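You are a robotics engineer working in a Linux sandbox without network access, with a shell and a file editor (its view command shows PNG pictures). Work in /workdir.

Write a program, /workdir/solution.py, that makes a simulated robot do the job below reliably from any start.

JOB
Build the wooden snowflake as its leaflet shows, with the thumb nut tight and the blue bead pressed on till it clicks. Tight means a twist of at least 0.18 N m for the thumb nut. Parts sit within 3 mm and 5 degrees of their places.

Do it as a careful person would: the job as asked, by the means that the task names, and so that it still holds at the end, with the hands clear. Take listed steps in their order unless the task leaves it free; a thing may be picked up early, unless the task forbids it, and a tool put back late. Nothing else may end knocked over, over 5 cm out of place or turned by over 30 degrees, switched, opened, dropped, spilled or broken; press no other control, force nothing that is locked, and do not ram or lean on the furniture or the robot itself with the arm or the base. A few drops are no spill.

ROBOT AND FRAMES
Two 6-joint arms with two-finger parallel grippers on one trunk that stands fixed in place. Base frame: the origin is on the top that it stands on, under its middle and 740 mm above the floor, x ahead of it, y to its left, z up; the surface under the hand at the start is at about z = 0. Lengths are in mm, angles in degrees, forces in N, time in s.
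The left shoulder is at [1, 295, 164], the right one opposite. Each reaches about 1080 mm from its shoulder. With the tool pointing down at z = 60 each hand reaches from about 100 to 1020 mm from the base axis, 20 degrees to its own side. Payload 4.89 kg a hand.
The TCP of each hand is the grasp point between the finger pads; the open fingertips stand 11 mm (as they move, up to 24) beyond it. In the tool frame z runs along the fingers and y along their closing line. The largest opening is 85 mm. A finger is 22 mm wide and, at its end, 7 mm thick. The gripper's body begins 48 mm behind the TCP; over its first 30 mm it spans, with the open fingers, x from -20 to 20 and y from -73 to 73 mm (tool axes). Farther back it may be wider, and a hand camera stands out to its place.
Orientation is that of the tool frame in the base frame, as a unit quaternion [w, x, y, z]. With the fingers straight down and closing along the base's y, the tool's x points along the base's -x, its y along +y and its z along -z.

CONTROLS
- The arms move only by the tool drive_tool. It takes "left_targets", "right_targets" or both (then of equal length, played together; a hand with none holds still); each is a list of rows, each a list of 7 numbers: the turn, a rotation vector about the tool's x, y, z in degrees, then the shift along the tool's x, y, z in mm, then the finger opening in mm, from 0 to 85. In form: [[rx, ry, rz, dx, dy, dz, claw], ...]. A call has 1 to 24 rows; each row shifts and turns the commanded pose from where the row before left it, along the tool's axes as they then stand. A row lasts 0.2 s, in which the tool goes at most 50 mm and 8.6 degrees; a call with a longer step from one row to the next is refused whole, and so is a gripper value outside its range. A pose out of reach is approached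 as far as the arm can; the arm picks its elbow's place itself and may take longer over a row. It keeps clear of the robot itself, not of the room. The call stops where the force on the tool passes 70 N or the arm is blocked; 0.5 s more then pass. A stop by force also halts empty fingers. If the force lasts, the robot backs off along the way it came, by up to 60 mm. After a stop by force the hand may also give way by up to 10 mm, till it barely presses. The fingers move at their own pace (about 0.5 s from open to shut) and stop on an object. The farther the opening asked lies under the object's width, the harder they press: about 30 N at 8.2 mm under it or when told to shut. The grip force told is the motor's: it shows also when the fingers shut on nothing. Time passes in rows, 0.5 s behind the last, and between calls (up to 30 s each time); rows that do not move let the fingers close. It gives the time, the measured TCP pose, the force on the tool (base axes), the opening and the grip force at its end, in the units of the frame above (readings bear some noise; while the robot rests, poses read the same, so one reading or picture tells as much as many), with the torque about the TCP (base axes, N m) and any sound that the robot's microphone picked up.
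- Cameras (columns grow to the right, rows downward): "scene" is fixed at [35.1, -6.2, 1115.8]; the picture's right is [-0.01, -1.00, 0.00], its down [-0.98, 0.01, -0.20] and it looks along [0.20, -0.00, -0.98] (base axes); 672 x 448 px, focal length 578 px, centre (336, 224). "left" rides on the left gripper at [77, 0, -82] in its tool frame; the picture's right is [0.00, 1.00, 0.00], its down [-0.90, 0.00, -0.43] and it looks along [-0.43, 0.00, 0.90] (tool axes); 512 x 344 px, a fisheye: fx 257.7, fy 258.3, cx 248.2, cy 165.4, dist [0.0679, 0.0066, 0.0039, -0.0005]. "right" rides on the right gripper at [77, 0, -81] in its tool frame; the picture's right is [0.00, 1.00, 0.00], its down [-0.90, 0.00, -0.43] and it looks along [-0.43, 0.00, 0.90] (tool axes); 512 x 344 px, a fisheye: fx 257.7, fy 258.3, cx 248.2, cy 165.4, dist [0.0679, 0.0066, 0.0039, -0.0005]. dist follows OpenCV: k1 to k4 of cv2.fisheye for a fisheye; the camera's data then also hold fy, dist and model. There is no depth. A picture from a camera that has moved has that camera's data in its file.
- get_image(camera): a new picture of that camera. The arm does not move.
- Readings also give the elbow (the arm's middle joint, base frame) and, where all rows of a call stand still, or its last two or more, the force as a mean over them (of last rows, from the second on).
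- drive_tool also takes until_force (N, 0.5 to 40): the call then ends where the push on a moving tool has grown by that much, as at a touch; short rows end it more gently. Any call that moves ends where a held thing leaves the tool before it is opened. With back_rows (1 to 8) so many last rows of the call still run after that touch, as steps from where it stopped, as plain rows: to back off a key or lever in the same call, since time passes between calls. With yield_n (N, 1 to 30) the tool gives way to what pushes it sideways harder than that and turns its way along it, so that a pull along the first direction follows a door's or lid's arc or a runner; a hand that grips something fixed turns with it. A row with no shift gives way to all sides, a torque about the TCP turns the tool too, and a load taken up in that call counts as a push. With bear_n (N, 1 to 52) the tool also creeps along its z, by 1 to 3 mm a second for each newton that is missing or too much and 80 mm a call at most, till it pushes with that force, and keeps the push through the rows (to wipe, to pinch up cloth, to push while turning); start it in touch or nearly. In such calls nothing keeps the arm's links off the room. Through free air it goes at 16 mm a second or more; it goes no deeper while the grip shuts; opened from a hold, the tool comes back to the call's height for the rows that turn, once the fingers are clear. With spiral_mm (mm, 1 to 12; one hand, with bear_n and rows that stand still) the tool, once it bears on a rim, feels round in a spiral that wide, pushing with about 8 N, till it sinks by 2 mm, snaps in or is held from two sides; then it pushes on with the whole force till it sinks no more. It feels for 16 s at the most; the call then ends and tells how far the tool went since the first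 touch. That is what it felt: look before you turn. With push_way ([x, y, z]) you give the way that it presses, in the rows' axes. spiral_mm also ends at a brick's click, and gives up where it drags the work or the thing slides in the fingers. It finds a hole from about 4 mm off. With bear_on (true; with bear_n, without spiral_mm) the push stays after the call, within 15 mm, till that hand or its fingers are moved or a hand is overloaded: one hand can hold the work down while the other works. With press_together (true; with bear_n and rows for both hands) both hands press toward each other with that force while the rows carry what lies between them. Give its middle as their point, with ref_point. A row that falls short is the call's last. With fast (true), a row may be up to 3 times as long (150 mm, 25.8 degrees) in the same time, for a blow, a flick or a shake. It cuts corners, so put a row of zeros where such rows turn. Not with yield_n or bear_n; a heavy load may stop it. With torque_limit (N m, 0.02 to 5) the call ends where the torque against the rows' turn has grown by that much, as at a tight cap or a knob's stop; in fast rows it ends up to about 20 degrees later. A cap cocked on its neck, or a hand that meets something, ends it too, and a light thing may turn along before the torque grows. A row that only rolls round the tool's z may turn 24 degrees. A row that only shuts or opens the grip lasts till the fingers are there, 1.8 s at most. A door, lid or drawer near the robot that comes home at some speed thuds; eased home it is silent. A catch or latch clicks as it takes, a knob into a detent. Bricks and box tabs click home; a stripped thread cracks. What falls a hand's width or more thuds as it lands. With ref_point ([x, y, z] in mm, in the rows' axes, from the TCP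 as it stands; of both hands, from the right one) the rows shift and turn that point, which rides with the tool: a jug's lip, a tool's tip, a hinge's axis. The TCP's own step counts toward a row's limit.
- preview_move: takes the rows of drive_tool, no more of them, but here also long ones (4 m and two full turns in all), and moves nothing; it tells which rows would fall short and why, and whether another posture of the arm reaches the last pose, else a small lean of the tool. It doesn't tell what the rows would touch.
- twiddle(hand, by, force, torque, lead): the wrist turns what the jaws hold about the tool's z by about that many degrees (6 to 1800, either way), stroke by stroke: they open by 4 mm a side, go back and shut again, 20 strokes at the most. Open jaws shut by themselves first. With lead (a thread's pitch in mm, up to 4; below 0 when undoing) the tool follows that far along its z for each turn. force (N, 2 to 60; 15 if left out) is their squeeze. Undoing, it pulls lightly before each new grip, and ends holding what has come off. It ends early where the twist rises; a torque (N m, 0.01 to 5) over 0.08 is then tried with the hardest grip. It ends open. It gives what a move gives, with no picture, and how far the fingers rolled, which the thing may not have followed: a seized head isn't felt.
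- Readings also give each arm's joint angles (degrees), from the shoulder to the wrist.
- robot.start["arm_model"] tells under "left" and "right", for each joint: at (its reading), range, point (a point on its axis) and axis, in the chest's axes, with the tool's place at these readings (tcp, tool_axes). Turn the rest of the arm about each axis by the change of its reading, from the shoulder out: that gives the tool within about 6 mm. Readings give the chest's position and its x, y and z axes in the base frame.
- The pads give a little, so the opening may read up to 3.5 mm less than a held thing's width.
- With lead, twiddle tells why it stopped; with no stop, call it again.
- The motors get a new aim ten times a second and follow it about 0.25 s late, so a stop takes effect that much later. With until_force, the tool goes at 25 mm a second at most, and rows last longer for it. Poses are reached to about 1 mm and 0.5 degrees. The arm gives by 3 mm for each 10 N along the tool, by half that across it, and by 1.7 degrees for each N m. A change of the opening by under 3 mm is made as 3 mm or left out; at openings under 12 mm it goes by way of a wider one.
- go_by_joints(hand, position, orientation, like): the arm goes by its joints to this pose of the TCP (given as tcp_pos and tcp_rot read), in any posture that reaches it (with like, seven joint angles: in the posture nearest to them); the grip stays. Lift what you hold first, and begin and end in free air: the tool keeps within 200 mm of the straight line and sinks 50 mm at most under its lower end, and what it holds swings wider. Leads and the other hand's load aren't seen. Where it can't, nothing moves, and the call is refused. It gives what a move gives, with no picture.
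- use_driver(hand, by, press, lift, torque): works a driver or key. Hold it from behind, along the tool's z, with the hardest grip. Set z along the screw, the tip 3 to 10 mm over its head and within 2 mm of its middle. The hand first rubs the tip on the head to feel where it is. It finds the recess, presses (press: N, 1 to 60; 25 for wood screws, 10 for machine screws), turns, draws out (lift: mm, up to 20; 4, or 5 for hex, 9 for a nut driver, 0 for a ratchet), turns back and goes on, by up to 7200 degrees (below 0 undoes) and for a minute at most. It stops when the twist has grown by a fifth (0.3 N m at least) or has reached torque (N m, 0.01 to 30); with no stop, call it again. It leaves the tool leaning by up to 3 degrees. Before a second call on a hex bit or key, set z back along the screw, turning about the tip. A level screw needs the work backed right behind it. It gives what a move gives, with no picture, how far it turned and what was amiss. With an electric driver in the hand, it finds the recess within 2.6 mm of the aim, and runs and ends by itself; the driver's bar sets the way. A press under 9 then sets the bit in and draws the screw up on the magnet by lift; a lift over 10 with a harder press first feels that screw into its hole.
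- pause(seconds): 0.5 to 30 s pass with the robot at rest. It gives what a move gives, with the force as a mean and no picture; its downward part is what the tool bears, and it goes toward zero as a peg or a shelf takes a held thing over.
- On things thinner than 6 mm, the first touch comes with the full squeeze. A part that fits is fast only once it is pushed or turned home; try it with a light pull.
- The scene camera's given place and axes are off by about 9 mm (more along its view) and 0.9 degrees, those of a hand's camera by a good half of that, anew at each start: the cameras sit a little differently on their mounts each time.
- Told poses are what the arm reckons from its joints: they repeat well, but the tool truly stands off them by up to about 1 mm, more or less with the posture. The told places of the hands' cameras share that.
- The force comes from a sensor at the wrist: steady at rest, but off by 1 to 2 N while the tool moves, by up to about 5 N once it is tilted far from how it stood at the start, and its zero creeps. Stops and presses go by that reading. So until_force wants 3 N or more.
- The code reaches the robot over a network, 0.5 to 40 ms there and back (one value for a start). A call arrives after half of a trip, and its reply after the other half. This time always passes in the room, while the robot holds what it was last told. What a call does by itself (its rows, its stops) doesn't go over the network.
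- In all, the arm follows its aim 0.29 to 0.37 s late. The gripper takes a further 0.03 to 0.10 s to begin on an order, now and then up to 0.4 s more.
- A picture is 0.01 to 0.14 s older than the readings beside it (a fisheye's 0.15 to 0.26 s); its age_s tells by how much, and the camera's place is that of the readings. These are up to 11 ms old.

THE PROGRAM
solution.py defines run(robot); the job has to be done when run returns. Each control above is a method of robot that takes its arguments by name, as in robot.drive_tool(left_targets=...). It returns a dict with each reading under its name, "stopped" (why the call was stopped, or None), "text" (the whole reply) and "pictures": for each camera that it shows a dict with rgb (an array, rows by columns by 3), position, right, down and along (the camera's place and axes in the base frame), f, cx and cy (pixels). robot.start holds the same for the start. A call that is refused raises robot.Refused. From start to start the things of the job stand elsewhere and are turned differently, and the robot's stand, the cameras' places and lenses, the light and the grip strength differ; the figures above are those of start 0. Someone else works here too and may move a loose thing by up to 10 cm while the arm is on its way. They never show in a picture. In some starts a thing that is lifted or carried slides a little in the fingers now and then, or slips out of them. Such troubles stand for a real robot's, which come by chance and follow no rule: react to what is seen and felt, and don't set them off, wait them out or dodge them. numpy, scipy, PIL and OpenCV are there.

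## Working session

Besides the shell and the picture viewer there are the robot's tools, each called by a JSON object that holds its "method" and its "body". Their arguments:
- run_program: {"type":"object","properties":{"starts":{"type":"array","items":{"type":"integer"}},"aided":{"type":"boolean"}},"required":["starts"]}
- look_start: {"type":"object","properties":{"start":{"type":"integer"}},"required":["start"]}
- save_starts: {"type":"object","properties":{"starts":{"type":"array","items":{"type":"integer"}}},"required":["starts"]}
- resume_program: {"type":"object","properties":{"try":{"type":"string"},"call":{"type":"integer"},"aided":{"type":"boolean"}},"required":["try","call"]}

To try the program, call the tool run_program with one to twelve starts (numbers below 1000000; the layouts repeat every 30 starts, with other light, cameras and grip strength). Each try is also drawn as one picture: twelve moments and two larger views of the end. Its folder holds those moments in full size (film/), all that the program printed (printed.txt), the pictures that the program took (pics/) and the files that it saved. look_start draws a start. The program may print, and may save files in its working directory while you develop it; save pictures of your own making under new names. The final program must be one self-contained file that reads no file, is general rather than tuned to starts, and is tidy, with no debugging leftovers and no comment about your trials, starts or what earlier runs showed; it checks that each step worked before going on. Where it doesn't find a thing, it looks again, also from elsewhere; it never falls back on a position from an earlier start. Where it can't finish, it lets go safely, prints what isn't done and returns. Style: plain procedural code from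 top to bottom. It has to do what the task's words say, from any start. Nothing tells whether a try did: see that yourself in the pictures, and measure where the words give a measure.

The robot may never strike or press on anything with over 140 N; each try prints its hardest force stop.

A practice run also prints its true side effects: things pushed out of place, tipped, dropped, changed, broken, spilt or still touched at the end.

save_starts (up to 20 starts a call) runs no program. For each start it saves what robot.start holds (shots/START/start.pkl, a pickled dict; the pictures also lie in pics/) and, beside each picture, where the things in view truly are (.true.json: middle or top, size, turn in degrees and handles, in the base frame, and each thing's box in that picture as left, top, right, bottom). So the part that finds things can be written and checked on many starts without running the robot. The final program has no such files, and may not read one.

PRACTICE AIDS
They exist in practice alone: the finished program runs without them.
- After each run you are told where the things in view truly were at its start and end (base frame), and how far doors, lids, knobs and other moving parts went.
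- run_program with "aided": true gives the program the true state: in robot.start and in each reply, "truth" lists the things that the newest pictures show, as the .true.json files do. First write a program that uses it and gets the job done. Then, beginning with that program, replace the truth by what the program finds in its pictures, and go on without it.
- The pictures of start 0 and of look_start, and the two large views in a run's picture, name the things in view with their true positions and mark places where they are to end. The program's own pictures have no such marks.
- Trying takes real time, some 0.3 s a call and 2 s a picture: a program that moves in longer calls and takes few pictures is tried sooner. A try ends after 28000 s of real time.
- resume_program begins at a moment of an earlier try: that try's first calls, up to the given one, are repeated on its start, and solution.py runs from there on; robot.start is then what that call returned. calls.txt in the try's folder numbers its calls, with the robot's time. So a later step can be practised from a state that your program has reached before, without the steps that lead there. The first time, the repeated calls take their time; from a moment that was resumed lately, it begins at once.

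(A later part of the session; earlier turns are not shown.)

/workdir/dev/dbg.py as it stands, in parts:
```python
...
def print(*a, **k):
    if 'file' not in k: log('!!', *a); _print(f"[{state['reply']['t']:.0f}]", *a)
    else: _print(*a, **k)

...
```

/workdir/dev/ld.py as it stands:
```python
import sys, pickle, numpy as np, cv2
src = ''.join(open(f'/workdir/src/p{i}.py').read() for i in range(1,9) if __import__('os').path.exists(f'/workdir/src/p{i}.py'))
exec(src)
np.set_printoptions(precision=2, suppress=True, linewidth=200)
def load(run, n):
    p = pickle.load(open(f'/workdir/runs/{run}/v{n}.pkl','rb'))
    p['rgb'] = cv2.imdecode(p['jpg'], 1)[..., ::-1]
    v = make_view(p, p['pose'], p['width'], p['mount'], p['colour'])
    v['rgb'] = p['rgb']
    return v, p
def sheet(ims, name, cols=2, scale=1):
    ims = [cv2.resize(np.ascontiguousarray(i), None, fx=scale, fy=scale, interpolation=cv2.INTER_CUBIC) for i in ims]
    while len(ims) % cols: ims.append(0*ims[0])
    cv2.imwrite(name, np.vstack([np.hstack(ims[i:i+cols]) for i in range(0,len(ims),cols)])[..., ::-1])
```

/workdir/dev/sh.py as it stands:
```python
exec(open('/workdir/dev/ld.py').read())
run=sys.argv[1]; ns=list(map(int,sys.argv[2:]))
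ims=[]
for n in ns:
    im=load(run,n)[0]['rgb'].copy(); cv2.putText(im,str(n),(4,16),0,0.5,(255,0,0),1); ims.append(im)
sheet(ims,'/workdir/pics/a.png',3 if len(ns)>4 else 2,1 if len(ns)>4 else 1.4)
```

{"method": "run_program", "body": {"starts": [4,6,7,8,9,10,11,12]}}

```text
start 4: the program ran to its end; ended at 1050 s after 733 calls; force stops 0; side effects: none; picture: runs/019_start4/film.png
truly, at the start (base frame, mm): snowflake hub middle [409.0, 58.0, 25.0], turned -174.0 degrees; long snowflake arm middle [121.0, 27.0, 6.0], turned 100.0 degrees; short snowflake arm middle [421.0, -373.0, 6.0], turned -35.0 degrees; long snowflake arm middle [266.0, 268.0, 6.0], turned 111.0 degrees; short snowflake arm middle [284.0, 100.0, 6.0], turned 138.0 degrees; long snowflake arm middle [223.0, 456.0, 6.0], turned 2.0 degrees; short snowflake arm middle [271.0, -68.0, 6.0], turned 99.0 degrees; long snowflake arm middle [441.0, 588.0, 6.0], turned -93.0 degrees; short snowflake arm middle [364.0, -60.0, 6.0], turned -9.0 degrees; long snowflake arm middle [415.0, 223.0, 6.0], turned 72.0 degrees; short snowflake arm middle [280.0, 26.0, 6.0], turned -179.0 degrees; long snowflake arm middle [528.0, 338.0, 6.0], turned -22.0 degrees; short snowflake arm middle [247.0, -206.0, 6.0], turned 64.0 degrees; long snowflake arm middle [76.0, 263.0, 6.0], turned 121.0 degrees; short snowflake arm middle [524.0, -404.0, 6.0], turned 59.0 degrees; long snowflake arm middle [381.0, 466.0, 6.0], turned 34.0 degrees
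truly, at the end (base frame, mm): snowflake hub middle [327.0, 125.0, 25.0], turned -179.0 degrees; long snowflake arm middle [391.0, 193.0, 6.0], turned 48.0 degrees; short snowflake arm middle [361.0, 51.0, 6.0], turned -64.0 degrees; long snowflake arm middle [259.0, 189.0, 6.0], turned 138.0 degrees; short snowflake arm middle [402.0, 159.0, 6.0], turned 26.0 degrees; long snowflake arm middle [395.0, 61.0, 6.0], turned -43.0 degrees; short snowflake arm middle [356.0, 202.0, 6.0], turned 71.0 degrees; long snowflake arm middle [330.0, 31.0, 6.0], turned -88.0 degrees; short snowflake arm middle [293.0, 200.0, 6.0], turned 116.0 degrees; long snowflake arm middle [324.0, 219.0, 6.0], turned 93.0 degrees; short snowflake arm middle [250.0, 154.0, 6.0], turned 161.0 degrees; long snowflake arm middle [421.0, 128.0, 6.0], turned 3.0 degrees; short snowflake arm middle [403.0, 96.0, 6.0], turned -19.0 degrees; long snowflake arm middle [232.0, 122.0, 6.0], turned -178.0 degrees; short snowflake arm middle [253.0, 91.0, 6.0], turned -155.0 degrees; long snowflake arm middle [263.0, 56.0, 6.0], turned -133.0 degrees
[166] fit_arm: the hub part slipped out
[640] fit_arm: the short part slipped out

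start 6: the program ran to its end; ended at 1061 s after 715 calls; force stops 0; side effects: none; picture: runs/019_start6/film.png
truly, at the start (base frame, mm): snowflake hub middle [430.0, 18.0, 25.0], turned -29.0 degrees; long snowflake arm middle [253.0, 235.0, 6.0], turned 0.0 degrees; short snowflake arm middle [289.0, -9.0, 6.0], turned -94.0 degrees; long snowflake arm middle [212.0, 307.0, 6.0], turned 179.0 degrees; short snowflake arm middle [182.0, -207.0, 6.0], turned 143.0 degrees; long snowflake arm middle [200.0, 374.0, 6.0], turned -8.0 degrees; short snowflake arm middle [331.0, -167.0, 6.0], turned 57.0 degrees; long snowflake arm middle [184.0, 100.0, 6.0], turned -92.0 degrees; short snowflake arm middle [405.0, -316.0, 6.0], turned 28.0 degrees; long snowflake arm middle [356.0, 196.0, 6.0], turned 99.0 degrees; short snowflake arm middle [425.0, -176.0, 6.0], turned 170.0 degrees; long snowflake arm middle [557.0, 332.0, 6.0], turned -152.0 degrees; short snowflake arm middle [271.0, -283.0, 6.0], turned 30.0 degrees; long snowflake arm middle [445.0, 191.0, 6.0], turned -113.0 degrees; short snowflake arm middle [576.0, -298.0, 6.0], turned 124.0 degrees; long snowflake arm middle [380.0, 412.0, 6.0], turned 107.0 degrees
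truly, at the end (base frame, mm): snowflake hub middle [379.0, 48.0, 25.0], turned -31.0 degrees; long snowflake arm middle [470.0, 71.0, 6.0], turned 14.0 degrees; short snowflake arm middle [428.0, -17.0, 6.0], turned -53.0 degrees; long snowflake arm middle [402.0, -43.0, 6.0], turned -76.0 degrees; short snowflake arm middle [298.0, 60.0, 6.0], turned 173.0 degrees; long snowflake arm middle [459.0, 0.0, 6.0], turned -31.0 degrees; short snowflake arm middle [330.0, 114.0, 6.0], turned 128.0 degrees; long snowflake arm middle [330.0, -33.0, 6.0], turned -121.0 degrees; short snowflake arm middle [460.0, 36.0, 6.0], turned -8.0 degrees; long snowflake arm middle [428.0, 129.0, 6.0], turned 59.0 degrees; short snowflake arm middle [313.0, -1.0, 6.0], turned -142.0 degrees; long snowflake arm middle [298.0, 96.0, 6.0], turned 150.0 degrees; short snowflake arm middle [445.0, 97.0, 6.0], turned 37.0 degrees; long snowflake arm middle [288.0, 24.0, 6.0], turned -164.0 degrees; short snowflake arm middle [391.0, 129.0, 6.0], turned 82.0 degrees; long snowflake arm middle [356.0, 139.0, 6.0], turned 104.0 degrees

start 7: the program crashed; ended at 701 s after 490 calls; force stops 10, the hardest at 126 N; side effects: none; picture: runs/019_start7/film.png
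truly, at the start (base frame, mm): snowflake hub middle [200.0, -46.0, 25.0], turned -66.0 degrees; long snowflake arm middle [218.0, 237.0, 6.0], turned -159.0 degrees; short snowflake arm middle [446.0, -144.0, 6.0], turned -29.0 degrees; long snowflake arm middle [321.0, 102.0, 6.0], turned 7.0 degrees; short snowflake arm middle [235.0, -181.0, 6.0], turned 166.0 degrees; long snowflake arm middle [285.0, 312.0, 6.0], turned 1.0 degrees; short snowflake arm middle [360.0, -160.0, 6.0], turned -86.0 degrees; long snowflake arm middle [230.0, 406.0, 6.0], turned 13.0 degrees; short snowflake arm middle [308.0, -349.0, 6.0], turned -160.0 degrees; long snowflake arm middle [469.0, 149.0, 6.0], turned 4.0 degrees; short snowflake arm middle [461.0, -533.0, 6.0], turned -63.0 degrees; long snowflake arm middle [390.0, -51.0, 6.0], turned 174.0 degrees; short snowflake arm middle [276.0, -460.0, 6.0], turned -82.0 degrees; long snowflake arm middle [425.0, 239.0, 6.0], turned -40.0 degrees; short snowflake arm middle [297.0, -279.0, 6.0], turned 156.0 degrees; long snowflake arm middle [537.0, 387.0, 6.0], turned -17.0 degrees
truly, at the end (base frame, mm): snowflake hub middle [184.0, 116.0, 25.0], turned 9.0 degrees; long snowflake arm middle [92.0, 103.0, 6.0], turned -173.0 degrees; short snowflake arm middle [260.0, 162.0, 6.0], turned 32.0 degrees; long snowflake arm middle [276.0, 131.0, 6.0], turned 9.0 degrees; short snowflake arm middle [116.0, 73.0, 6.0], turned -148.0 degrees; long snowflake arm middle [265.0, 57.0, 6.0], turned -36.0 degrees; short snowflake arm middle [231.0, 41.0, 6.0], turned -58.0 degrees; long snowflake arm middle [130.0, 40.0, 6.0], turned -125.0 degrees; short snowflake arm middle [270.0, 95.0, 6.0], turned -13.0 degrees; long snowflake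 arm middle [171.0, 209.0, 6.0], turned 97.0 degrees; short snowflake arm middle [205.0, 197.0, 6.0], turned 74.0 degrees; long snowflake arm middle [110.0, 172.0, 6.0], turned 142.0 degrees; short snowflake arm middle [143.0, 186.0, 6.0], turned 118.0 degrees; long snowflake arm middle [239.0, 193.0, 6.0], turned 56.0 degrees; short snowflake arm middle [164.0, 30.0, 6.0], turned -103.0 degrees; long snowflake arm middle [200.0, 17.0, 6.0], turned -81.0 degrees
[121] fit_arm: the fingers met something beside the long part
[124] fit_arm: the long part is not where it was
[666] fit_arm: the hub is not where it was
[667] fit_arm: the right hand was stopped on its way
[670] fit_arm: the right hand was stopped on its way
[671] fit_arm: the right hand was stopped on its way
[672] fit_arm: the right hand was stopped on its way
[673] fit_arm: the right hand was stopped on its way
[674] fit_arm: the right hand was stopped on its way
[676] fit_arm: the right hand was stopped on its way
[677] fit_arm: the right hand was stopped on its way
[678] fit_arm: the right hand was stopped on its way
[680] fit_arm: the right hand was stopped on its way
[701] fit_arm: the short part is not where it was
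Traceback (most recent call last):
  File "solution.py", line 1650, in run
    attempt(fit_arm, kind)
    ~~~~~~~^^^^^^^^^^^^^^^
  File "solution.py", line 1672, in g
    r = f(*a, **k); show(r, *a, **k); return r
  File "solution.py", line 1203, in attempt
    raise Setback(f"{step.__name__} does not succeed")
<run_path>.Setback: fit_arm does not succeed

start 8: the program crashed; ended at 660 s after 450 calls; force stops 0; side effects: none; picture: runs/019_start8/film.png
truly, at the start (base frame, mm): snowflake hub middle [236.0, -54.0, 25.0], turned 93.0 degrees; long snowflake arm middle [316.0, 158.0, 6.0], turned 136.0 degrees; short snowflake arm middle [340.0, -308.0, 6.0], turned 104.0 degrees; long snowflake arm middle [210.0, 277.0, 6.0], turned -11.0 degrees; short snowflake arm middle [430.0, -243.0, 6.0], turned 69.0 degrees; long snowflake arm middle [265.0, 353.0, 6.0], turned 6.0 degrees; short snowflake arm middle [557.0, -476.0, 6.0], turned -97.0 degrees; long snowflake arm middle [201.0, 455.0, 6.0], turned -162.0 degrees; short snowflake arm middle [270.0, -180.0, 6.0], turned -43.0 degrees; long snowflake arm middle [539.0, 301.0, 6.0], turned 179.0 degrees; short snowflake arm middle [191.0, -446.0, 6.0], turned 128.0 degrees; long snowflake arm middle [454.0, 181.0, 6.0], turned -177.0 degrees; short snowflake arm middle [492.0, -142.0, 6.0], turned 94.0 degrees; long snowflake arm middle [434.0, 356.0, 6.0], turned 1.0 degrees; short snowflake arm middle [470.0, -430.0, 6.0], turned 103.0 degrees; long snowflake arm middle [589.0, 400.0, 6.0], turned 142.0 degrees
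truly, at the end (base frame, mm): snowflake hub middle [250.0, -51.0, 25.0], turned 93.0 degrees; long snowflake arm middle [245.0, 43.0, 6.0], turned 92.0 degrees; short snowflake arm middle [214.0, 23.0, 6.0], turned 116.0 degrees; long snowflake arm middle [254.0, -144.0, 6.0], turned -87.0 degrees; short snowflake arm middle [323.0, -15.0, 6.0], turned 26.0 degrees; long snowflake arm middle [343.0, -45.0, 6.0], turned 3.0 degrees; short snowflake arm middle [285.0, -124.0, 6.0], turned -64.0 degrees; long snowflake arm middle [179.0, 11.0, 6.0], turned 139.0 degrees; short snowflake arm middle [326.0, -78.0, 6.0], turned -20.0 degrees; long snowflake arm middle [156.0, -56.0, 6.0], turned -177.0 degrees; short snowflake arm middle [191.0, -446.0, 6.0], turned 128.0 degrees; long snowflake arm middle [187.0, -120.0, 6.0], turned -132.0 degrees; short snowflake arm middle [277.0, 26.0, 6.0], turned 71.0 degrees; long snowflake arm middle [320.0, -112.0, 6.0], turned -42.0 degrees; short snowflake arm middle [176.0, -86.0, 6.0], turned -154.0 degrees; long snowflake arm middle [312.0, 19.0, 6.0], turned 48.0 degrees
[142] fit_arm: the fingers missed the long part
[146] fit_arm: the long part is not where it was
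[428] fit_arm: the right hand was stopped on its way
[660] fit_arm: no short arm can be reached
[660] fit_arm: no short arm can be reached
[660] fit_arm: no short arm can be reached
[660] fit_arm: no short arm can be reached
[660] fit_arm: no short arm can be reached
[660] fit_arm: no short arm can be reached
[660] fit_arm: no short arm can be reached
[660] fit_arm: no short arm can be reached
[660] fit_arm: no short arm can be reached
[660] fit_arm: no short arm can be reached
[660] fit_arm: no short arm can be reached
[660] fit_arm: no short arm can be reached
Traceback (most recent call last):
  File "solution.py", line 1650, in run
    attempt(fit_arm, kind)
    ~~~~~~~^^^^^^^^^^^^^^^
  File "solution.py", line 1672, in g
    r = f(*a, **k); show(r, *a, **k); return r
  File "solution.py", line 1203, in attempt
    raise Setback(f"{step.__name__} does not succeed")
<run_path>.Setback: fit_arm does not succeed

start 9: the program crashed; ended at 661 s after 350 calls; force stops 0; side effects: none; picture: runs/019_start9/film.png
truly, at the start (base frame, mm): snowflake hub middle [338.0, -102.0, 25.0], turned -163.0 degrees; long snowflake arm middle [250.0, 152.0, 6.0], turned 3.0 degrees; short snowflake arm middle [207.0, 39.0, 6.0], turned 122.0 degrees; long snowflake arm middle [437.0, 265.0, 6.0], turned -3.0 degrees; short snowflake arm middle [508.0, -376.0, 6.0], turned -44.0 degrees; long snowflake arm middle [252.0, 266.0, 6.0], turned 4.0 degrees; short snowflake arm middle [227.0, -427.0, 6.0], turned 137.0 degrees; long snowflake arm middle [117.0, 276.0, 6.0], turned 30.0 degrees; short snowflake arm middle [415.0, -372.0, 6.0], turned 156.0 degrees; long snowflake arm middle [460.0, 74.0, 6.0], turned -66.0 degrees; short snowflake arm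 middle [287.0, -226.0, 6.0], turned -179.0 degrees; long snowflake arm middle [416.0, 191.0, 6.0], turned 11.0 degrees; short snowflake arm middle [161.0, -106.0, 6.0], turned -171.0 degrees; long snowflake arm middle [581.0, 229.0, 6.0], turned -114.0 degrees; short snowflake arm middle [238.0, -566.0, 6.0], turned 169.0 degrees; long snowflake arm middle [400.0, 356.0, 6.0], turned 14.0 degrees
truly, at the end (base frame, mm): snowflake hub middle [325.0, -125.0, 25.0], turned -164.0 degrees; long snowflake arm middle [415.0, -99.0, 6.0], turned 17.0 degrees; short snowflake arm middle [207.0, 39.0, 6.0], turned 122.0 degrees; long snowflake arm middle [407.0, -170.0, 6.0], turned -29.0 degrees; short snowflake arm middle [508.0, -376.0, 6.0], turned -44.0 degrees; long snowflake arm middle [252.0, 266.0, 6.0], turned 4.0 degrees; short snowflake arm middle [227.0, -427.0, 6.0], turned 137.0 degrees; long snowflake arm middle [117.0, 276.0, 6.0], turned 30.0 degrees; short snowflake arm middle [415.0, -372.0, 6.0], turned 156.0 degrees; long snowflake arm middle [395.0, -123.0, 19.0], turned -32.0 degrees; short snowflake arm middle [331.0, -340.0, 6.0], turned 58.0 degrees; long snowflake arm middle [370.0, -43.0, 6.0], turned 62.0 degrees; short snowflake arm middle [91.0, -150.0, 6.0], turned 170.0 degrees; long snowflake arm middle [581.0, 229.0, 6.0], turned -114.0 degrees; short snowflake arm middle [238.0, -566.0, 6.0], turned 169.0 degrees; long snowflake arm middle [400.0, 356.0, 6.0], turned 14.0 degrees
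[35] calibrate: the views of the hub do not agree
[300] fit_arm: the right hand was stopped on its way
[418] fit_arm: not found: long
[538] fit_arm: not found: long
Traceback (most recent call last):
  File "solution.py", line 1650, in run
    attempt(fit_arm, kind)
    ~~~~~~~^^^^^^^^^^^^^^^
  File "solution.py", line 1672, in g
    r = f(*a, **k); show(r, *a, **k); return r
  File "solution.py", line 1196, in attempt
    if step(*arguments) is not False:
       ~~~~^^^^^^^^^^^^
  File "solution.py", line 1356, in fit_arm
    if not clear_site():
           ~~~~~~~~~~^^
  File "solution.py", line 1210, in clear_site
    search(*COUNT)
    ~~~~~~^^^^^^^^
  File "solution.py", line 875, in search
    travel(hand, pose, 85)
    ~~~~~~^^^^^^^^^^^^^^^^
  File "solution.py", line 753, in travel
    follow(hand, goal, width)
    ~~~~~~^^^^^^^^^^^^^^^^^^^
  File "solution.py", line 738, in follow
    if not drive(hand, poses, width):
           ~~~~~^^^^^^^^^^^^^^^^^^^^
  File "solution.py", line 1735, in drive
    r = _dr2(hand, poses, width, **o)
  File "solution.py", line 1703, in drive
    r = _dr(hand, poses, width, **o)
  File "solution.py", line 606, in drive
    reply = state["reply"] = state["robot"].drive_tool(**targets, **options)
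                             ~~~~~~~~~~~~~~~~~~~~~~~~~^^^^^^^^^^^^^^^^^^^^^^
Refused: row 1 steps farther than a row can; nothing moved

start 10: the program crashed; ended at 227 s after 124 calls; force stops 0; side effects: holder rest was pushed out of place; flake long is still touched; picture: runs/019_start10/film.png
truly, at the start (base frame, mm): snowflake hub middle [427.0, -397.0, 25.0], turned -14.0 degrees; long snowflake arm middle [95.0, -227.0, 6.0], turned -141.0 degrees; short snowflake arm middle [236.0, -646.0, 6.0], turned 48.0 degrees; long snowflake arm middle [218.0, -441.0, 6.0], turned -66.0 degrees; short snowflake arm middle [481.0, -503.0, 6.0], turned -6.0 degrees; long snowflake arm middle [67.0, -115.0, 6.0], turned -2.0 degrees; short snowflake arm middle [158.0, -816.0, 6.0], turned -15.0 degrees; long snowflake arm middle [237.0, 6.0, 6.0], turned -40.0 degrees; short snowflake arm middle [225.0, -753.0, 6.0], turned 28.0 degrees; long snowflake arm middle [452.0, -230.0, 6.0], turned 126.0 degrees; short snowflake arm middle [448.0, -828.0, 6.0], turned 150.0 degrees; long snowflake arm middle [256.0, -237.0, 6.0], turned -2.0 degrees; short snowflake arm middle [304.0, -329.0, 6.0], turned 95.0 degrees; long snowflake arm middle [574.0, -71.0, 6.0], turned -64.0 degrees; short snowflake arm middle [329.0, -688.0, 6.0], turned 34.0 degrees; long snowflake arm middle [415.0, -98.0, 6.0], turned -49.0 degrees
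truly, at the end (base frame, mm): snowflake hub middle [376.0, 124.0, 33.0], turned -15.0 degrees; long snowflake arm middle [95.0, -227.0, 6.0], turned -141.0 degrees; short snowflake arm middle [236.0, -646.0, 6.0], turned 48.0 degrees; long snowflake arm middle [218.0, -441.0, 6.0], turned -66.0 degrees; short snowflake arm middle [481.0, -503.0, 6.0], turned -6.0 degrees; long snowflake arm middle [67.0, -115.0, 6.0], turned -2.0 degrees; short snowflake arm middle [158.0, -816.0, 6.0], turned -15.0 degrees; long snowflake arm middle [237.0, 6.0, 6.0], turned -40.0 degrees; short snowflake arm middle [225.0, -753.0, 6.0], turned 28.0 degrees; long snowflake arm middle [452.0, -230.0, 6.0], turned 126.0 degrees; short snowflake arm middle [448.0, -828.0, 6.0], turned 150.0 degrees; long snowflake arm middle [256.0, -237.0, 6.0], turned -2.0 degrees; short snowflake arm middle [304.0, -329.0, 6.0], turned 95.0 degrees; long snowflake arm middle [510.0, -68.0, 6.0], turned -95.0 degrees; short snowflake arm middle [329.0, -688.0, 6.0], turned 34.0 degrees; long snowflake arm middle [439.0, 15.0, 36.0], turned -61.0 degrees
[110] fit_arm: the left hand was stopped on its way
[146] fit_arm: the hub is not where it was
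[164] fit_arm: the hub is not where it was
[167] fit_arm: the hub is not where it was
[170] fit_arm: the hub is not where it was
[180] fit_arm: the hub is not where it was
[182] fit_arm: the hub is not where it was
[185] fit_arm: the hub is not where it was
[195] fit_arm: the hub is not where it was
[197] fit_arm: the hub is not where it was
[200] fit_arm: the hub is not where it was
[227] fit_arm: the hub is not where it was
Traceback (most recent call last):
  File "solution.py", line 1650, in run
    attempt(fit_arm, kind)
    ~~~~~~~^^^^^^^^^^^^^^^
  File "solution.py", line 1672, in g
    r = f(*a, **k); show(r, *a, **k); return r
  File "solution.py", line 1203, in attempt
    raise Setback(f"{step.__name__} does not succeed")
<run_path>.Setback: fit_arm does not succeed

start 11: the program ran to its end; ended at 984 s after 640 calls; force stops 0; side effects: none; picture: runs/019_start11/film.png
truly, at the start (base frame, mm): snowflake hub middle [250.0, -90.0, 25.0], turned -43.0 degrees; long snowflake arm middle [311.0, 62.0, 6.0], turned -152.0 degrees; short snowflake arm middle [376.0, -363.0, 6.0], turned -137.0 degrees; long snowflake arm middle [212.0, 212.0, 6.0], turned 14.0 degrees; short snowflake arm middle [259.0, -535.0, 6.0], turned -28.0 degrees; long snowflake arm middle [177.0, 322.0, 6.0], turned 165.0 degrees; short snowflake arm middle [436.0, -489.0, 6.0], turned 163.0 degrees; long snowflake arm middle [455.0, 93.0, 6.0], turned 144.0 degrees; short snowflake arm middle [245.0, -292.0, 6.0], turned -165.0 degrees; long snowflake arm middle [429.0, -60.0, 6.0], turned 171.0 degrees; short snowflake arm middle [433.0, -592.0, 6.0], turned 62.0 degrees; long snowflake arm middle [438.0, 187.0, 6.0], turned -9.0 degrees; short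 snowflake arm middle [592.0, -390.0, 6.0], turned 67.0 degrees; long snowflake arm middle [505.0, 266.0, 6.0], turned 11.0 degrees; short snowflake arm middle [297.0, -228.0, 6.0], turned -12.0 degrees; long snowflake arm middle [633.0, 351.0, 6.0], turned 162.0 degrees
truly, at the end (base frame, mm): snowflake hub middle [250.0, -89.0, 25.0], turned -46.0 degrees; long snowflake arm middle [183.0, -22.0, 6.0], turned 136.0 degrees; short snowflake arm middle [219.0, -164.0, 6.0], turned -111.0 degrees; long snowflake arm middle [316.0, -156.0, 6.0], turned -45.0 degrees; short snowflake arm middle [326.0, -121.0, 6.0], turned -22.0 degrees; long snowflake arm middle [183.0, -156.0, 6.0], turned -134.0 degrees; short snowflake arm middle [281.0, -164.0, 6.0], turned -66.0 degrees; long snowflake arm middle [250.0, 5.0, 6.0], turned 91.0 degrees; short snowflake arm middle [174.0, -57.0, 6.0], turned 159.0 degrees; long snowflake arm middle [250.0, -183.0, 6.0], turned -90.0 degrees; short snowflake arm middle [174.0, -120.0, 6.0], turned -156.0 degrees; long snowflake arm middle [345.0, -89.0, 6.0], turned 0.0 degrees; short snowflake arm middle [281.0, -13.0, 6.0], turned 69.0 degrees; long snowflake arm middle [317.0, -22.0, 6.0], turned 46.0 degrees; short snowflake arm middle [326.0, -58.0, 6.0], turned 24.0 degrees; long snowflake arm middle [155.0, -89.0, 6.0], turned -179.0 degrees
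[697] thread_on: the nut has shifted in the fingers

start 12: the program crashed; ended at 377 s after 250 calls; force stops 0; side effects: none; picture: runs/019_start12/film.png
truly, at the start (base frame, mm): snowflake hub middle [249.0, -87.0, 25.0], turned -89.0 degrees; long snowflake arm middle [307.0, 93.0, 6.0], turned -64.0 degrees; short snowflake arm middle [481.0, -382.0, 6.0], turned -2.0 degrees; long snowflake arm middle [279.0, 197.0, 6.0], turned -1.0 degrees; short snowflake arm middle [355.0, -544.0, 6.0], turned 63.0 degrees; long snowflake arm middle [109.0, 207.0, 6.0], turned -43.0 degrees; short snowflake arm middle [136.0, -262.0, 6.0], turned -45.0 degrees; long snowflake arm middle [131.0, 4.0, 6.0], turned 108.0 degrees; short snowflake arm middle [347.0, -246.0, 6.0], turned 132.0 degrees; long snowflake arm middle [462.0, 24.0, 6.0], turned 100.0 degrees; short snowflake arm middle [677.0, -393.0, 6.0], turned -103.0 degrees; long snowflake arm middle [583.0, 197.0, 6.0], turned -34.0 degrees; short snowflake arm middle [525.0, -543.0, 6.0], turned 93.0 degrees; long snowflake arm middle [414.0, 167.0, 6.0], turned -116.0 degrees; short snowflake arm middle [152.0, -522.0, 6.0], turned 158.0 degrees; long snowflake arm middle [404.0, 324.0, 6.0], turned 44.0 degrees
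truly, at the end (base frame, mm): snowflake hub middle [204.0, -97.0, 25.0], turned -116.0 degrees; long snowflake arm middle [299.0, -64.0, 6.0], turned 19.0 degrees; short snowflake arm middle [476.0, -387.0, 6.0], turned -21.0 degrees; long snowflake arm middle [287.0, -139.0, 6.0], turned -28.0 degrees; short snowflake arm middle [355.0, -544.0, 6.0], turned 63.0 degrees; long snowflake arm middle [109.0, 207.0, 6.0], turned -43.0 degrees; short snowflake arm middle [136.0, -262.0, 6.0], turned -45.0 degrees; long snowflake arm middle [235.0, -185.0, 6.0], turned -71.0 degrees; short snowflake arm middle [330.0, -310.0, 6.0], turned 90.0 degrees; long snowflake arm middle [248.0, -7.0, 6.0], turned 64.0 degrees; long snowflake arm middle [174.0, -8.0, 6.0], turned 109.0 degrees; short snowflake arm middle [525.0, -543.0, 6.0], turned 93.0 degrees; long snowflake arm middle [116.0, -129.0, 6.0], turned -159.0 degrees; long snowflake arm middle [163.0, -181.0, 6.0], turned -116.0 degrees; short snowflake arm middle [221.0, -275.0, 6.0], turned -150.0 degrees; snowflake rosette middle [369.0, -420.0, 8.0], turned 135.0 degrees
[288] fit_arm: the left hand was stopped on its way
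[307] fit_arm: the hub is not where it was
[377] fit_arm: no long arm can be reached
[377] fit_arm: no long arm can be reached
[377] fit_arm: no long arm can be reached
[377] fit_arm: no long arm can be reached
[377] fit_arm: no long arm can be reached
[377] fit_arm: no long arm can be reached
[377] fit_arm: no long arm can be reached
[377] fit_arm: no long arm can be reached
[377] fit_arm: no long arm can be reached
[377] fit_arm: no long arm can be reached
[377] fit_arm: no long arm can be reached
[377] fit_arm: no long arm can be reached
Traceback (most recent call last):
  File "solution.py", line 1650, in run
    attempt(fit_arm, kind)
    ~~~~~~~^^^^^^^^^^^^^^^
  File "solution.py", line 1672, in g
    r = f(*a, **k); show(r, *a, **k); return r
  File "solution.py", line 1203, in attempt
    raise Setback(f"{step.__name__} does not succeed")
<run_path>.Setback: fit_arm does not succeed
```

```bash
cd /workdir; grep -v "plan" runs/019_start7/log.txt | cut -c1-260 | awk '/site/{print} /^\[65[0-9]\]/{f=1} f' | head -36;  grep "took\|put \|!!\|SEATED" runs/019_start7/log.txt | cut -c1-80 | head -24
```

```text
[110] site [275.    25.    24.51] [199.15 -46.75  24.51] {'back': np.float64(745.0), 'right': np.float64(-635.0), 'leaflets': [(np.float64(515.0), np.float64(-1305.0), np.float64(-635.0)), (np.float64(545.0), np.float64(-245.0), np.float64(175.0)), (np.float64
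[650] put [ 490.   -200.    151.08]
[654] obs 77 right [ 532. -232.  177.] seen sc list bchns
[662] took right short [ 490.29 -199.96  150.98] cost 0 w 19.5 24.8 [27.66 -0.16 26.9 ]
[666]   fit 78 short d [-0.75  0.5 ] 0.11 z 0.56 [-0.49 -0.04] vis 1.0 fit 0.9 72
[666]   fit 78 short d [-0.75  0.5 ] 0.12 z 0.56 [-0.49 -0.04] vis 1.0 fit 0.9 72
[666]   fit 78 flake d [-7.34  0.53] -2.73 z 0.0 [-0.  0.] vis 0.35 fit 0.06 700
[666]   fit 78 hub d [0. 0.] 0.0 z 0.0 [0. 0.] vis 0.39 fit 0.0 114
[666] !! fit_arm: the hub is not where it was
[667]   drive right [288.2 187.3  57.6] [-2.8 -0.9  1.2] ['stops so far: 1, the hardest at 70 N', 'stopped in row 3 (right hand): the force on the tool passed its limit at 70 N (the readings are from after the stop); the commanded pose is now the measured one'
[667] !! fit_arm: the right hand was stopped on its way
[670]   drive right [299.4 209.4  57.7] [-3.7 -0.9  1.3] ['stops so far: 2, the hardest at 91 N', 'stopped in row 11 (right hand): the force on the tool passed its limit at 91 N (the readings are from after the stop); the commanded pose is now the measured one
[670] !! fit_arm: the right hand was stopped on its way
[671]   drive right [299.2 227.7  60. ] [ 0.5  0.1 -1. ] ['stops so far: 3, the hardest at 120 N', 'stopped in row 3 (right hand): the force on the tool passed its limit at 120 N (the readings are from after the stop); the commanded pose is now the measured on
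[671] !! fit_arm: the right hand was stopped on its way
[672]   drive right [297.9 244.4  63.2] [-3.3  0.8  1. ] ['stops so far: 4, the hardest at 120 N', 'stopped in row 2 (right hand): the force on the tool passed its limit at 91 N (the readings are from after the stop); the commanded pose is now the measured one
[672] !! fit_arm: the right hand was stopped on its way
[673]   drive right [304.8 244.3  67.6] [ 1.  -0.4 -0.4] ['stops so far: 5, the hardest at 126 N', 'stopped in row 2 (right hand): the force on the tool passed its limit at 126 N (the readings are from after the stop); the commanded pose is now the measured on
[673] !! fit_arm: the right hand was stopped on its way
[674]   drive right [303.  257.2  64.3] [-0.1  0.8 -0.3] ['stops so far: 6, the hardest at 126 N', 'stopped in row 3 (right hand): the force on the tool passed its limit at 100 N (the readings are from after the stop); the commanded pose is now the measured on
[674] !! fit_arm: the right hand was stopped on its way
[676]   drive right [300.3 238.5  68.1] [-5.2 -0.2  1.4] ['stops so far: 7, the hardest at 126 N', 'stopped in row 5 (right hand): the force on the tool passed its limit at 87 N (the readings are from after the stop); the commanded pose is now the measured one
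[676] !! fit_arm: the right hand was stopped on its way
[677]   drive right [300.  246.1  67.7] [-4.6 -0.6  1.5] ['stops so far: 8, the hardest at 126 N', 'stopped in row 1 (right hand): the force on the tool passed its limit at 96 N (the readings are from after the stop); the commanded pose is now the measured one
[677] !! fit_arm: the right hand was stopped on its way
[678]   drive right [300.8 258.2  68.3] [-1.7  0.1 -0.6] ['stops so far: 9, the hardest at 126 N', 'stopped in row 2 (right hand): the force on the tool passed its limit at 116 N (the readings are from after the stop); the commanded pose is now the measured on
[678] !! fit_arm: the right hand was stopped on its way
[680]   drive right [309.6 257.3  70.1] [-2.9  1.6 -0.9] ['stops so far: 10, the hardest at 126 N', 'stopped in row 5 (right hand): the force on the tool passed its limit at 91 N (the readings are from after the stop); the commanded pose is now the measured on
[680] !! fit_arm: the right hand was stopped on its way
[682]   drive right [300.2 239.6  63. ] [-25.5   3.4  15.2] ['stops so far: 10, the hardest at 126 N']
[682]   drive right [300.  239.5  62.8] [-5.7  0.2  0.6] ['stops so far: 10, the hardest at 126 N', "stopped in row 1 (right hand): the force on the tool changed by as much as was asked; the commanded pose now lies on the row's line, as far along as the tool g
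[683]   drive right [300.1 239.5  62.8] [-0.4  0.5 -0.4] ['stops so far: 10, the hardest at 126 N']
[684]   drive right [299.8 239.3 105.2] [-0.1  0.3 -0.7] ['stops so far: 10, the hardest at 126 N']
[684] put [280.   230.    17.45]
[688]   drive right [ 437.1 -484.9  421.2] [ 0.   0.9 -0.5] ['stops so far: 10, the hardest at 126 N']
[695]   drive left [322.4  52.  344.7] [ 0.6  0.3 -0.1] ['stops so far: 10, the hardest at 126 N']
[121] !! fit_arm: the fingers met something beside the long part
[124] !! fit_arm: the long part is not where it was
[140] took right long [389.02 -52.13 174.59] cost 40 w 24.8 26.6 [45.71  0.2  25
[147] put [470.   -40.   101.09]
[158] took right long [252.96 126.08   6.02] cost 40 w 24.8 25.6 [45.91  0.04 25
[165] put [360.   220.   315.36]
[175] took right hub [199.15 -46.75  24.51] cost 0 w 5.5 30.1 [-0.14  0.05 52.5 
[181] put [275.    25.    24.51]
[192] took right long [423.23 237.15 319.87] cost 0 w 35.5 31.3 [-6.35  0.07 25.
[204] SEATED right 14
[213] took right long [468.8  148.29   3.96] cost 0 w 35.5 25.6 [-5.28 -0.01 24.
[224] SEATED right 0
[234] took right long [359.88 220.01 315.45] cost 0 w 35.5 25.0 [-6.12  0.21 24.
[244] SEATED right 12
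[257] took right long [470.05 -40.01 101.31] cost 0 w 35.5 25.0 [-6.02 -0.04 24.
[266] SEATED right 2
[281] took left long [536.07 386.57 343.36] cost 0 w 35.5 31.4 [-5.44  0.   24.7
[294] SEATED left 8
[309] took left long [230.98 405.83  13.22] cost 100 w 24.8 27.0 [49.84 -0.1  27
[317] put [380.   360.   310.64]
[327] took left long [380.47 359.34 -49.3 ] cost 0 w 35.5 31.6 [-5.47 -0.09 24.1
[340] SEATED left 6
[350] took left long [218.77 237.69 201.26] cost 60 w 35.5 26.4 [-10.14   0.06  
[364] put [370.   210.   126.86]
```

View /workdir/runs/019_start7/film.png

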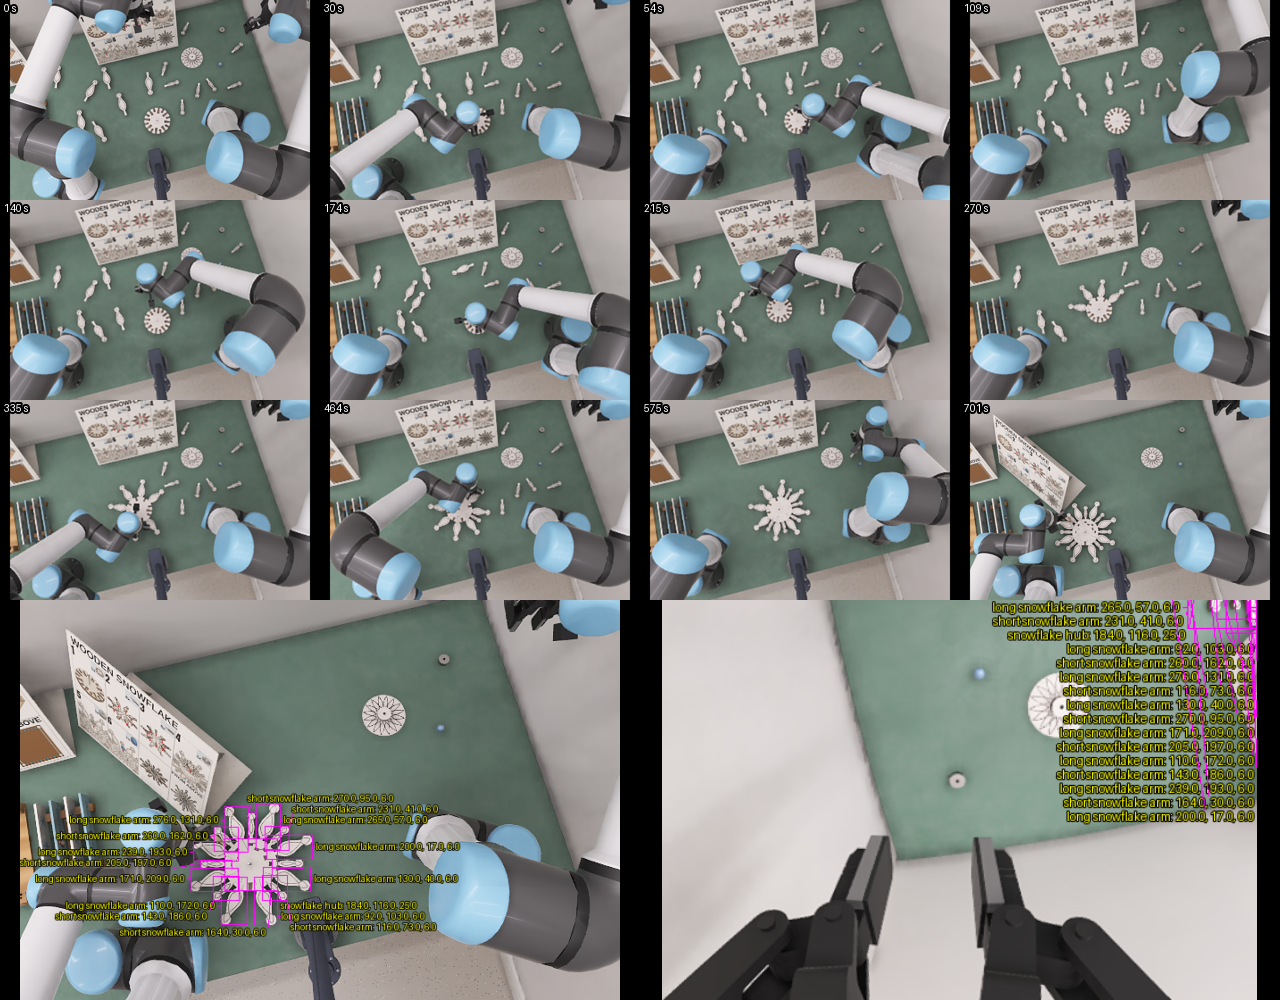

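```bash
cd /workdir && cat runs/019_start7/log.txt | cut -c1-420 | awk '/site/{print} /^\[6[2-6][0-9]\]/{print}' | grep -v " fit "| head -20; ls runs/019_start7/film; python dev/sh.py 019_start7 73 74 75 76 77 78; python - <<'E'
import pickle,zlib,glob,numpy as np
for f in sorted(glob.glob('/workdir/runs/019_start7/s0*.pkz'))[2::4]:
    d=pickle.loads(zlib.decompress(open(f,'rb').read())); print(f[-11:], np.round(d['room']['leaflets']).tolist(), d['room']['back'])
E
```

```text
[110] site [275.    25.    24.51] [199.15 -46.75  24.51] {'back': np.float64(745.0), 'right': np.float64(-635.0), 'leaflets': [(np.float64(515.0), np.float64(-1305.0), np.float64(-635.0)), (np.float64(545.0), np.float64(-245.0), np.float64(175.0)), (np.float64(545.0), np.float64(475.0), np.float64(995.0))]}
[624] hub 74 [274.32  24.97  25.1 ]
[624] obs 74 right [311.  74. 129.] seen  list bchns
[627]   lineup 2.4 [-0.22 -0.22] 0.41
[632] SEATED right 1
[632] plan right 3 [[348.0, 106.0, 67.0], [599.0, -279.0, 101.0], [628.0, -305.0, 106.0]]
[637] obs 76 right [ 562. -371.  161.] seen s list bchns
[644] took right short [ 629.41 -304.01  139.39] cost 240 w 74.8 31.4 [-0.04  1.28 19.  ]
[650] put [ 490.   -200.    151.08]
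[654] obs 77 right [ 532. -232.  177.] seen sc list bchns
[662] took right short [ 490.29 -199.96  150.98] cost 0 w 19.5 24.8 [27.66 -0.16 26.9 ]
[666] !! fit_arm: the hub is not where it was
[667]   drive right [288.2 187.3  57.6] [-2.8 -0.9  1.2] ['stops so far: 1, the hardest at 70 N', 'stopped in row 3 (right hand): the force on the tool passed its limit at 70 N (the readings are from after the stop); the commanded pose is now the measured one']
[667] !! fit_arm: the right hand was stopped on its way
00_0s.png
01_30s.png
02_54s.png
03_109s.png
04_140s.png
05_174s.png
06_215s.png
07_270s.png
08_335s.png
09_464s.png
10_575s.png
11_701s.png
00109.8.pkz [[515.0, -1305.0, -635.0], [545.0, -245.0, 175.0], [545.0, 475.0, 995.0]] 745.0
00266.5.pkz [[515.0, -1305.0, -635.0], [555.0, -245.0, 175.0], [545.0, 475.0, 995.0]] 745.0
00425.9.pkz [[515.0, -1305.0, -635.0], [555.0, -245.0, 175.0], [545.0, 475.0, 995.0]] 745.0
00513.0.pkz [[515.0, -1305.0, -635.0], [555.0, -245.0, 175.0], [545.0, 475.0, 995.0]] 745.0
```

View /workdir/pics/a.png

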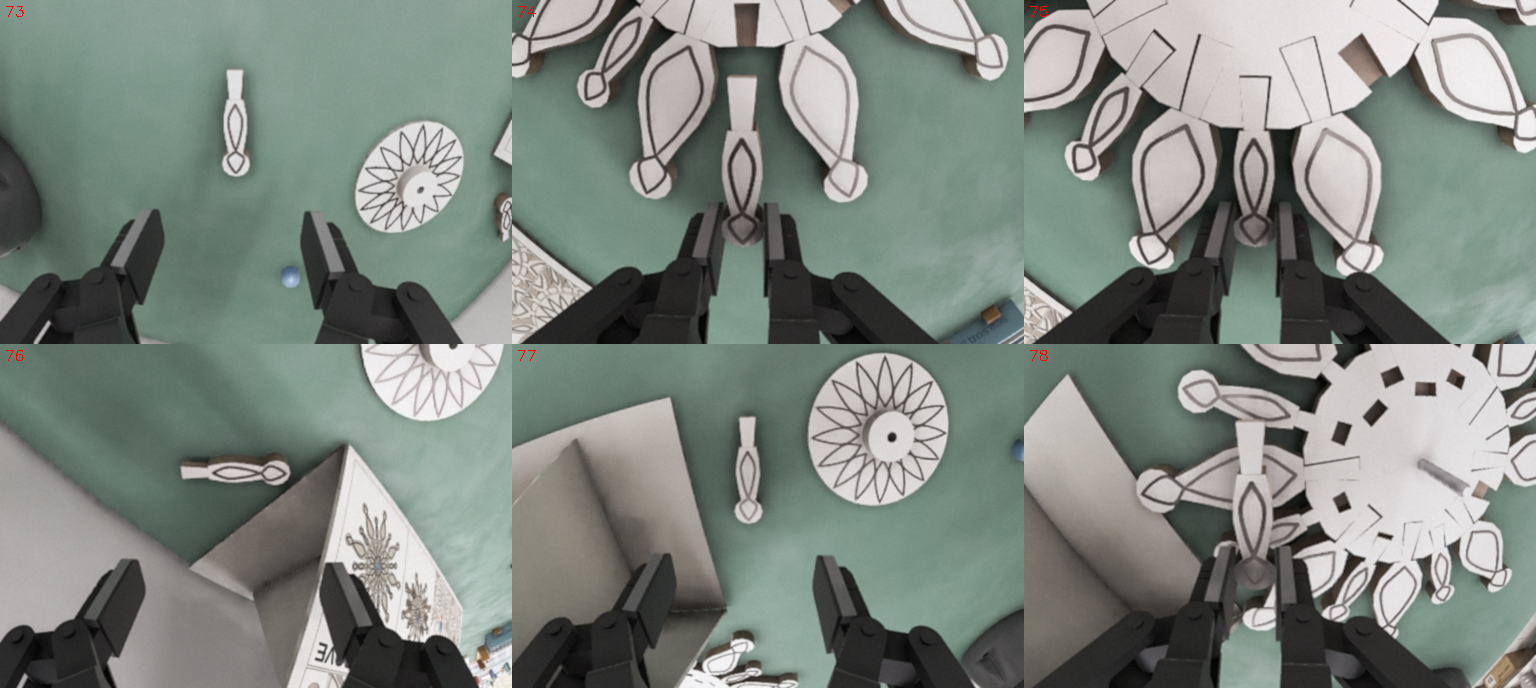

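```bash
cd /workdir && ls shots | wc -l; ls shots/7 shots/7/pics; python - <<'E'
import json,glob,collections
names=collections.Counter()
for s in range(30):
    seen={}
    for f in glob.glob(f'/workdir/shots/{s}/pics/*.true.json'):
        d=json.load(open(f)); d=d if isinstance(d,list) else d.get('things',d)
        for t in d:
            if 'snowflake' not in t['name'] or 'leaf' in t['name']: seen[t['name'],str(t.get('middle'))]=t
    for (n,_),t in seen.items(): names[n]+=1
    if s in(7,10): print(s,[{k:v for k,v in t.items() if k!='box'} for t in seen.values()])
print(names)
E
python - <<'E'
import cv2,numpy as np
ims=[]
for s in (8,9,10,12):
    im=cv2.imread(f'/workdir/runs/019_start{s}/film.png')[600:,:640]; ims.append(im)
cv2.imwrite('/workdir/pics/a.png',np.vstack([np.hstack(ims[:2]),np.hstack(ims[2:])]))
E
```

```text
30
shots/7:
pics
start.pkl

shots/7/pics:
000_left.json
000_left.png
000_left.true.json
000_right.json
000_right.png
000_right.true.json
000_scene.json
000_scene.png
000_scene.true.json
7 []
10 []
Counter()
```

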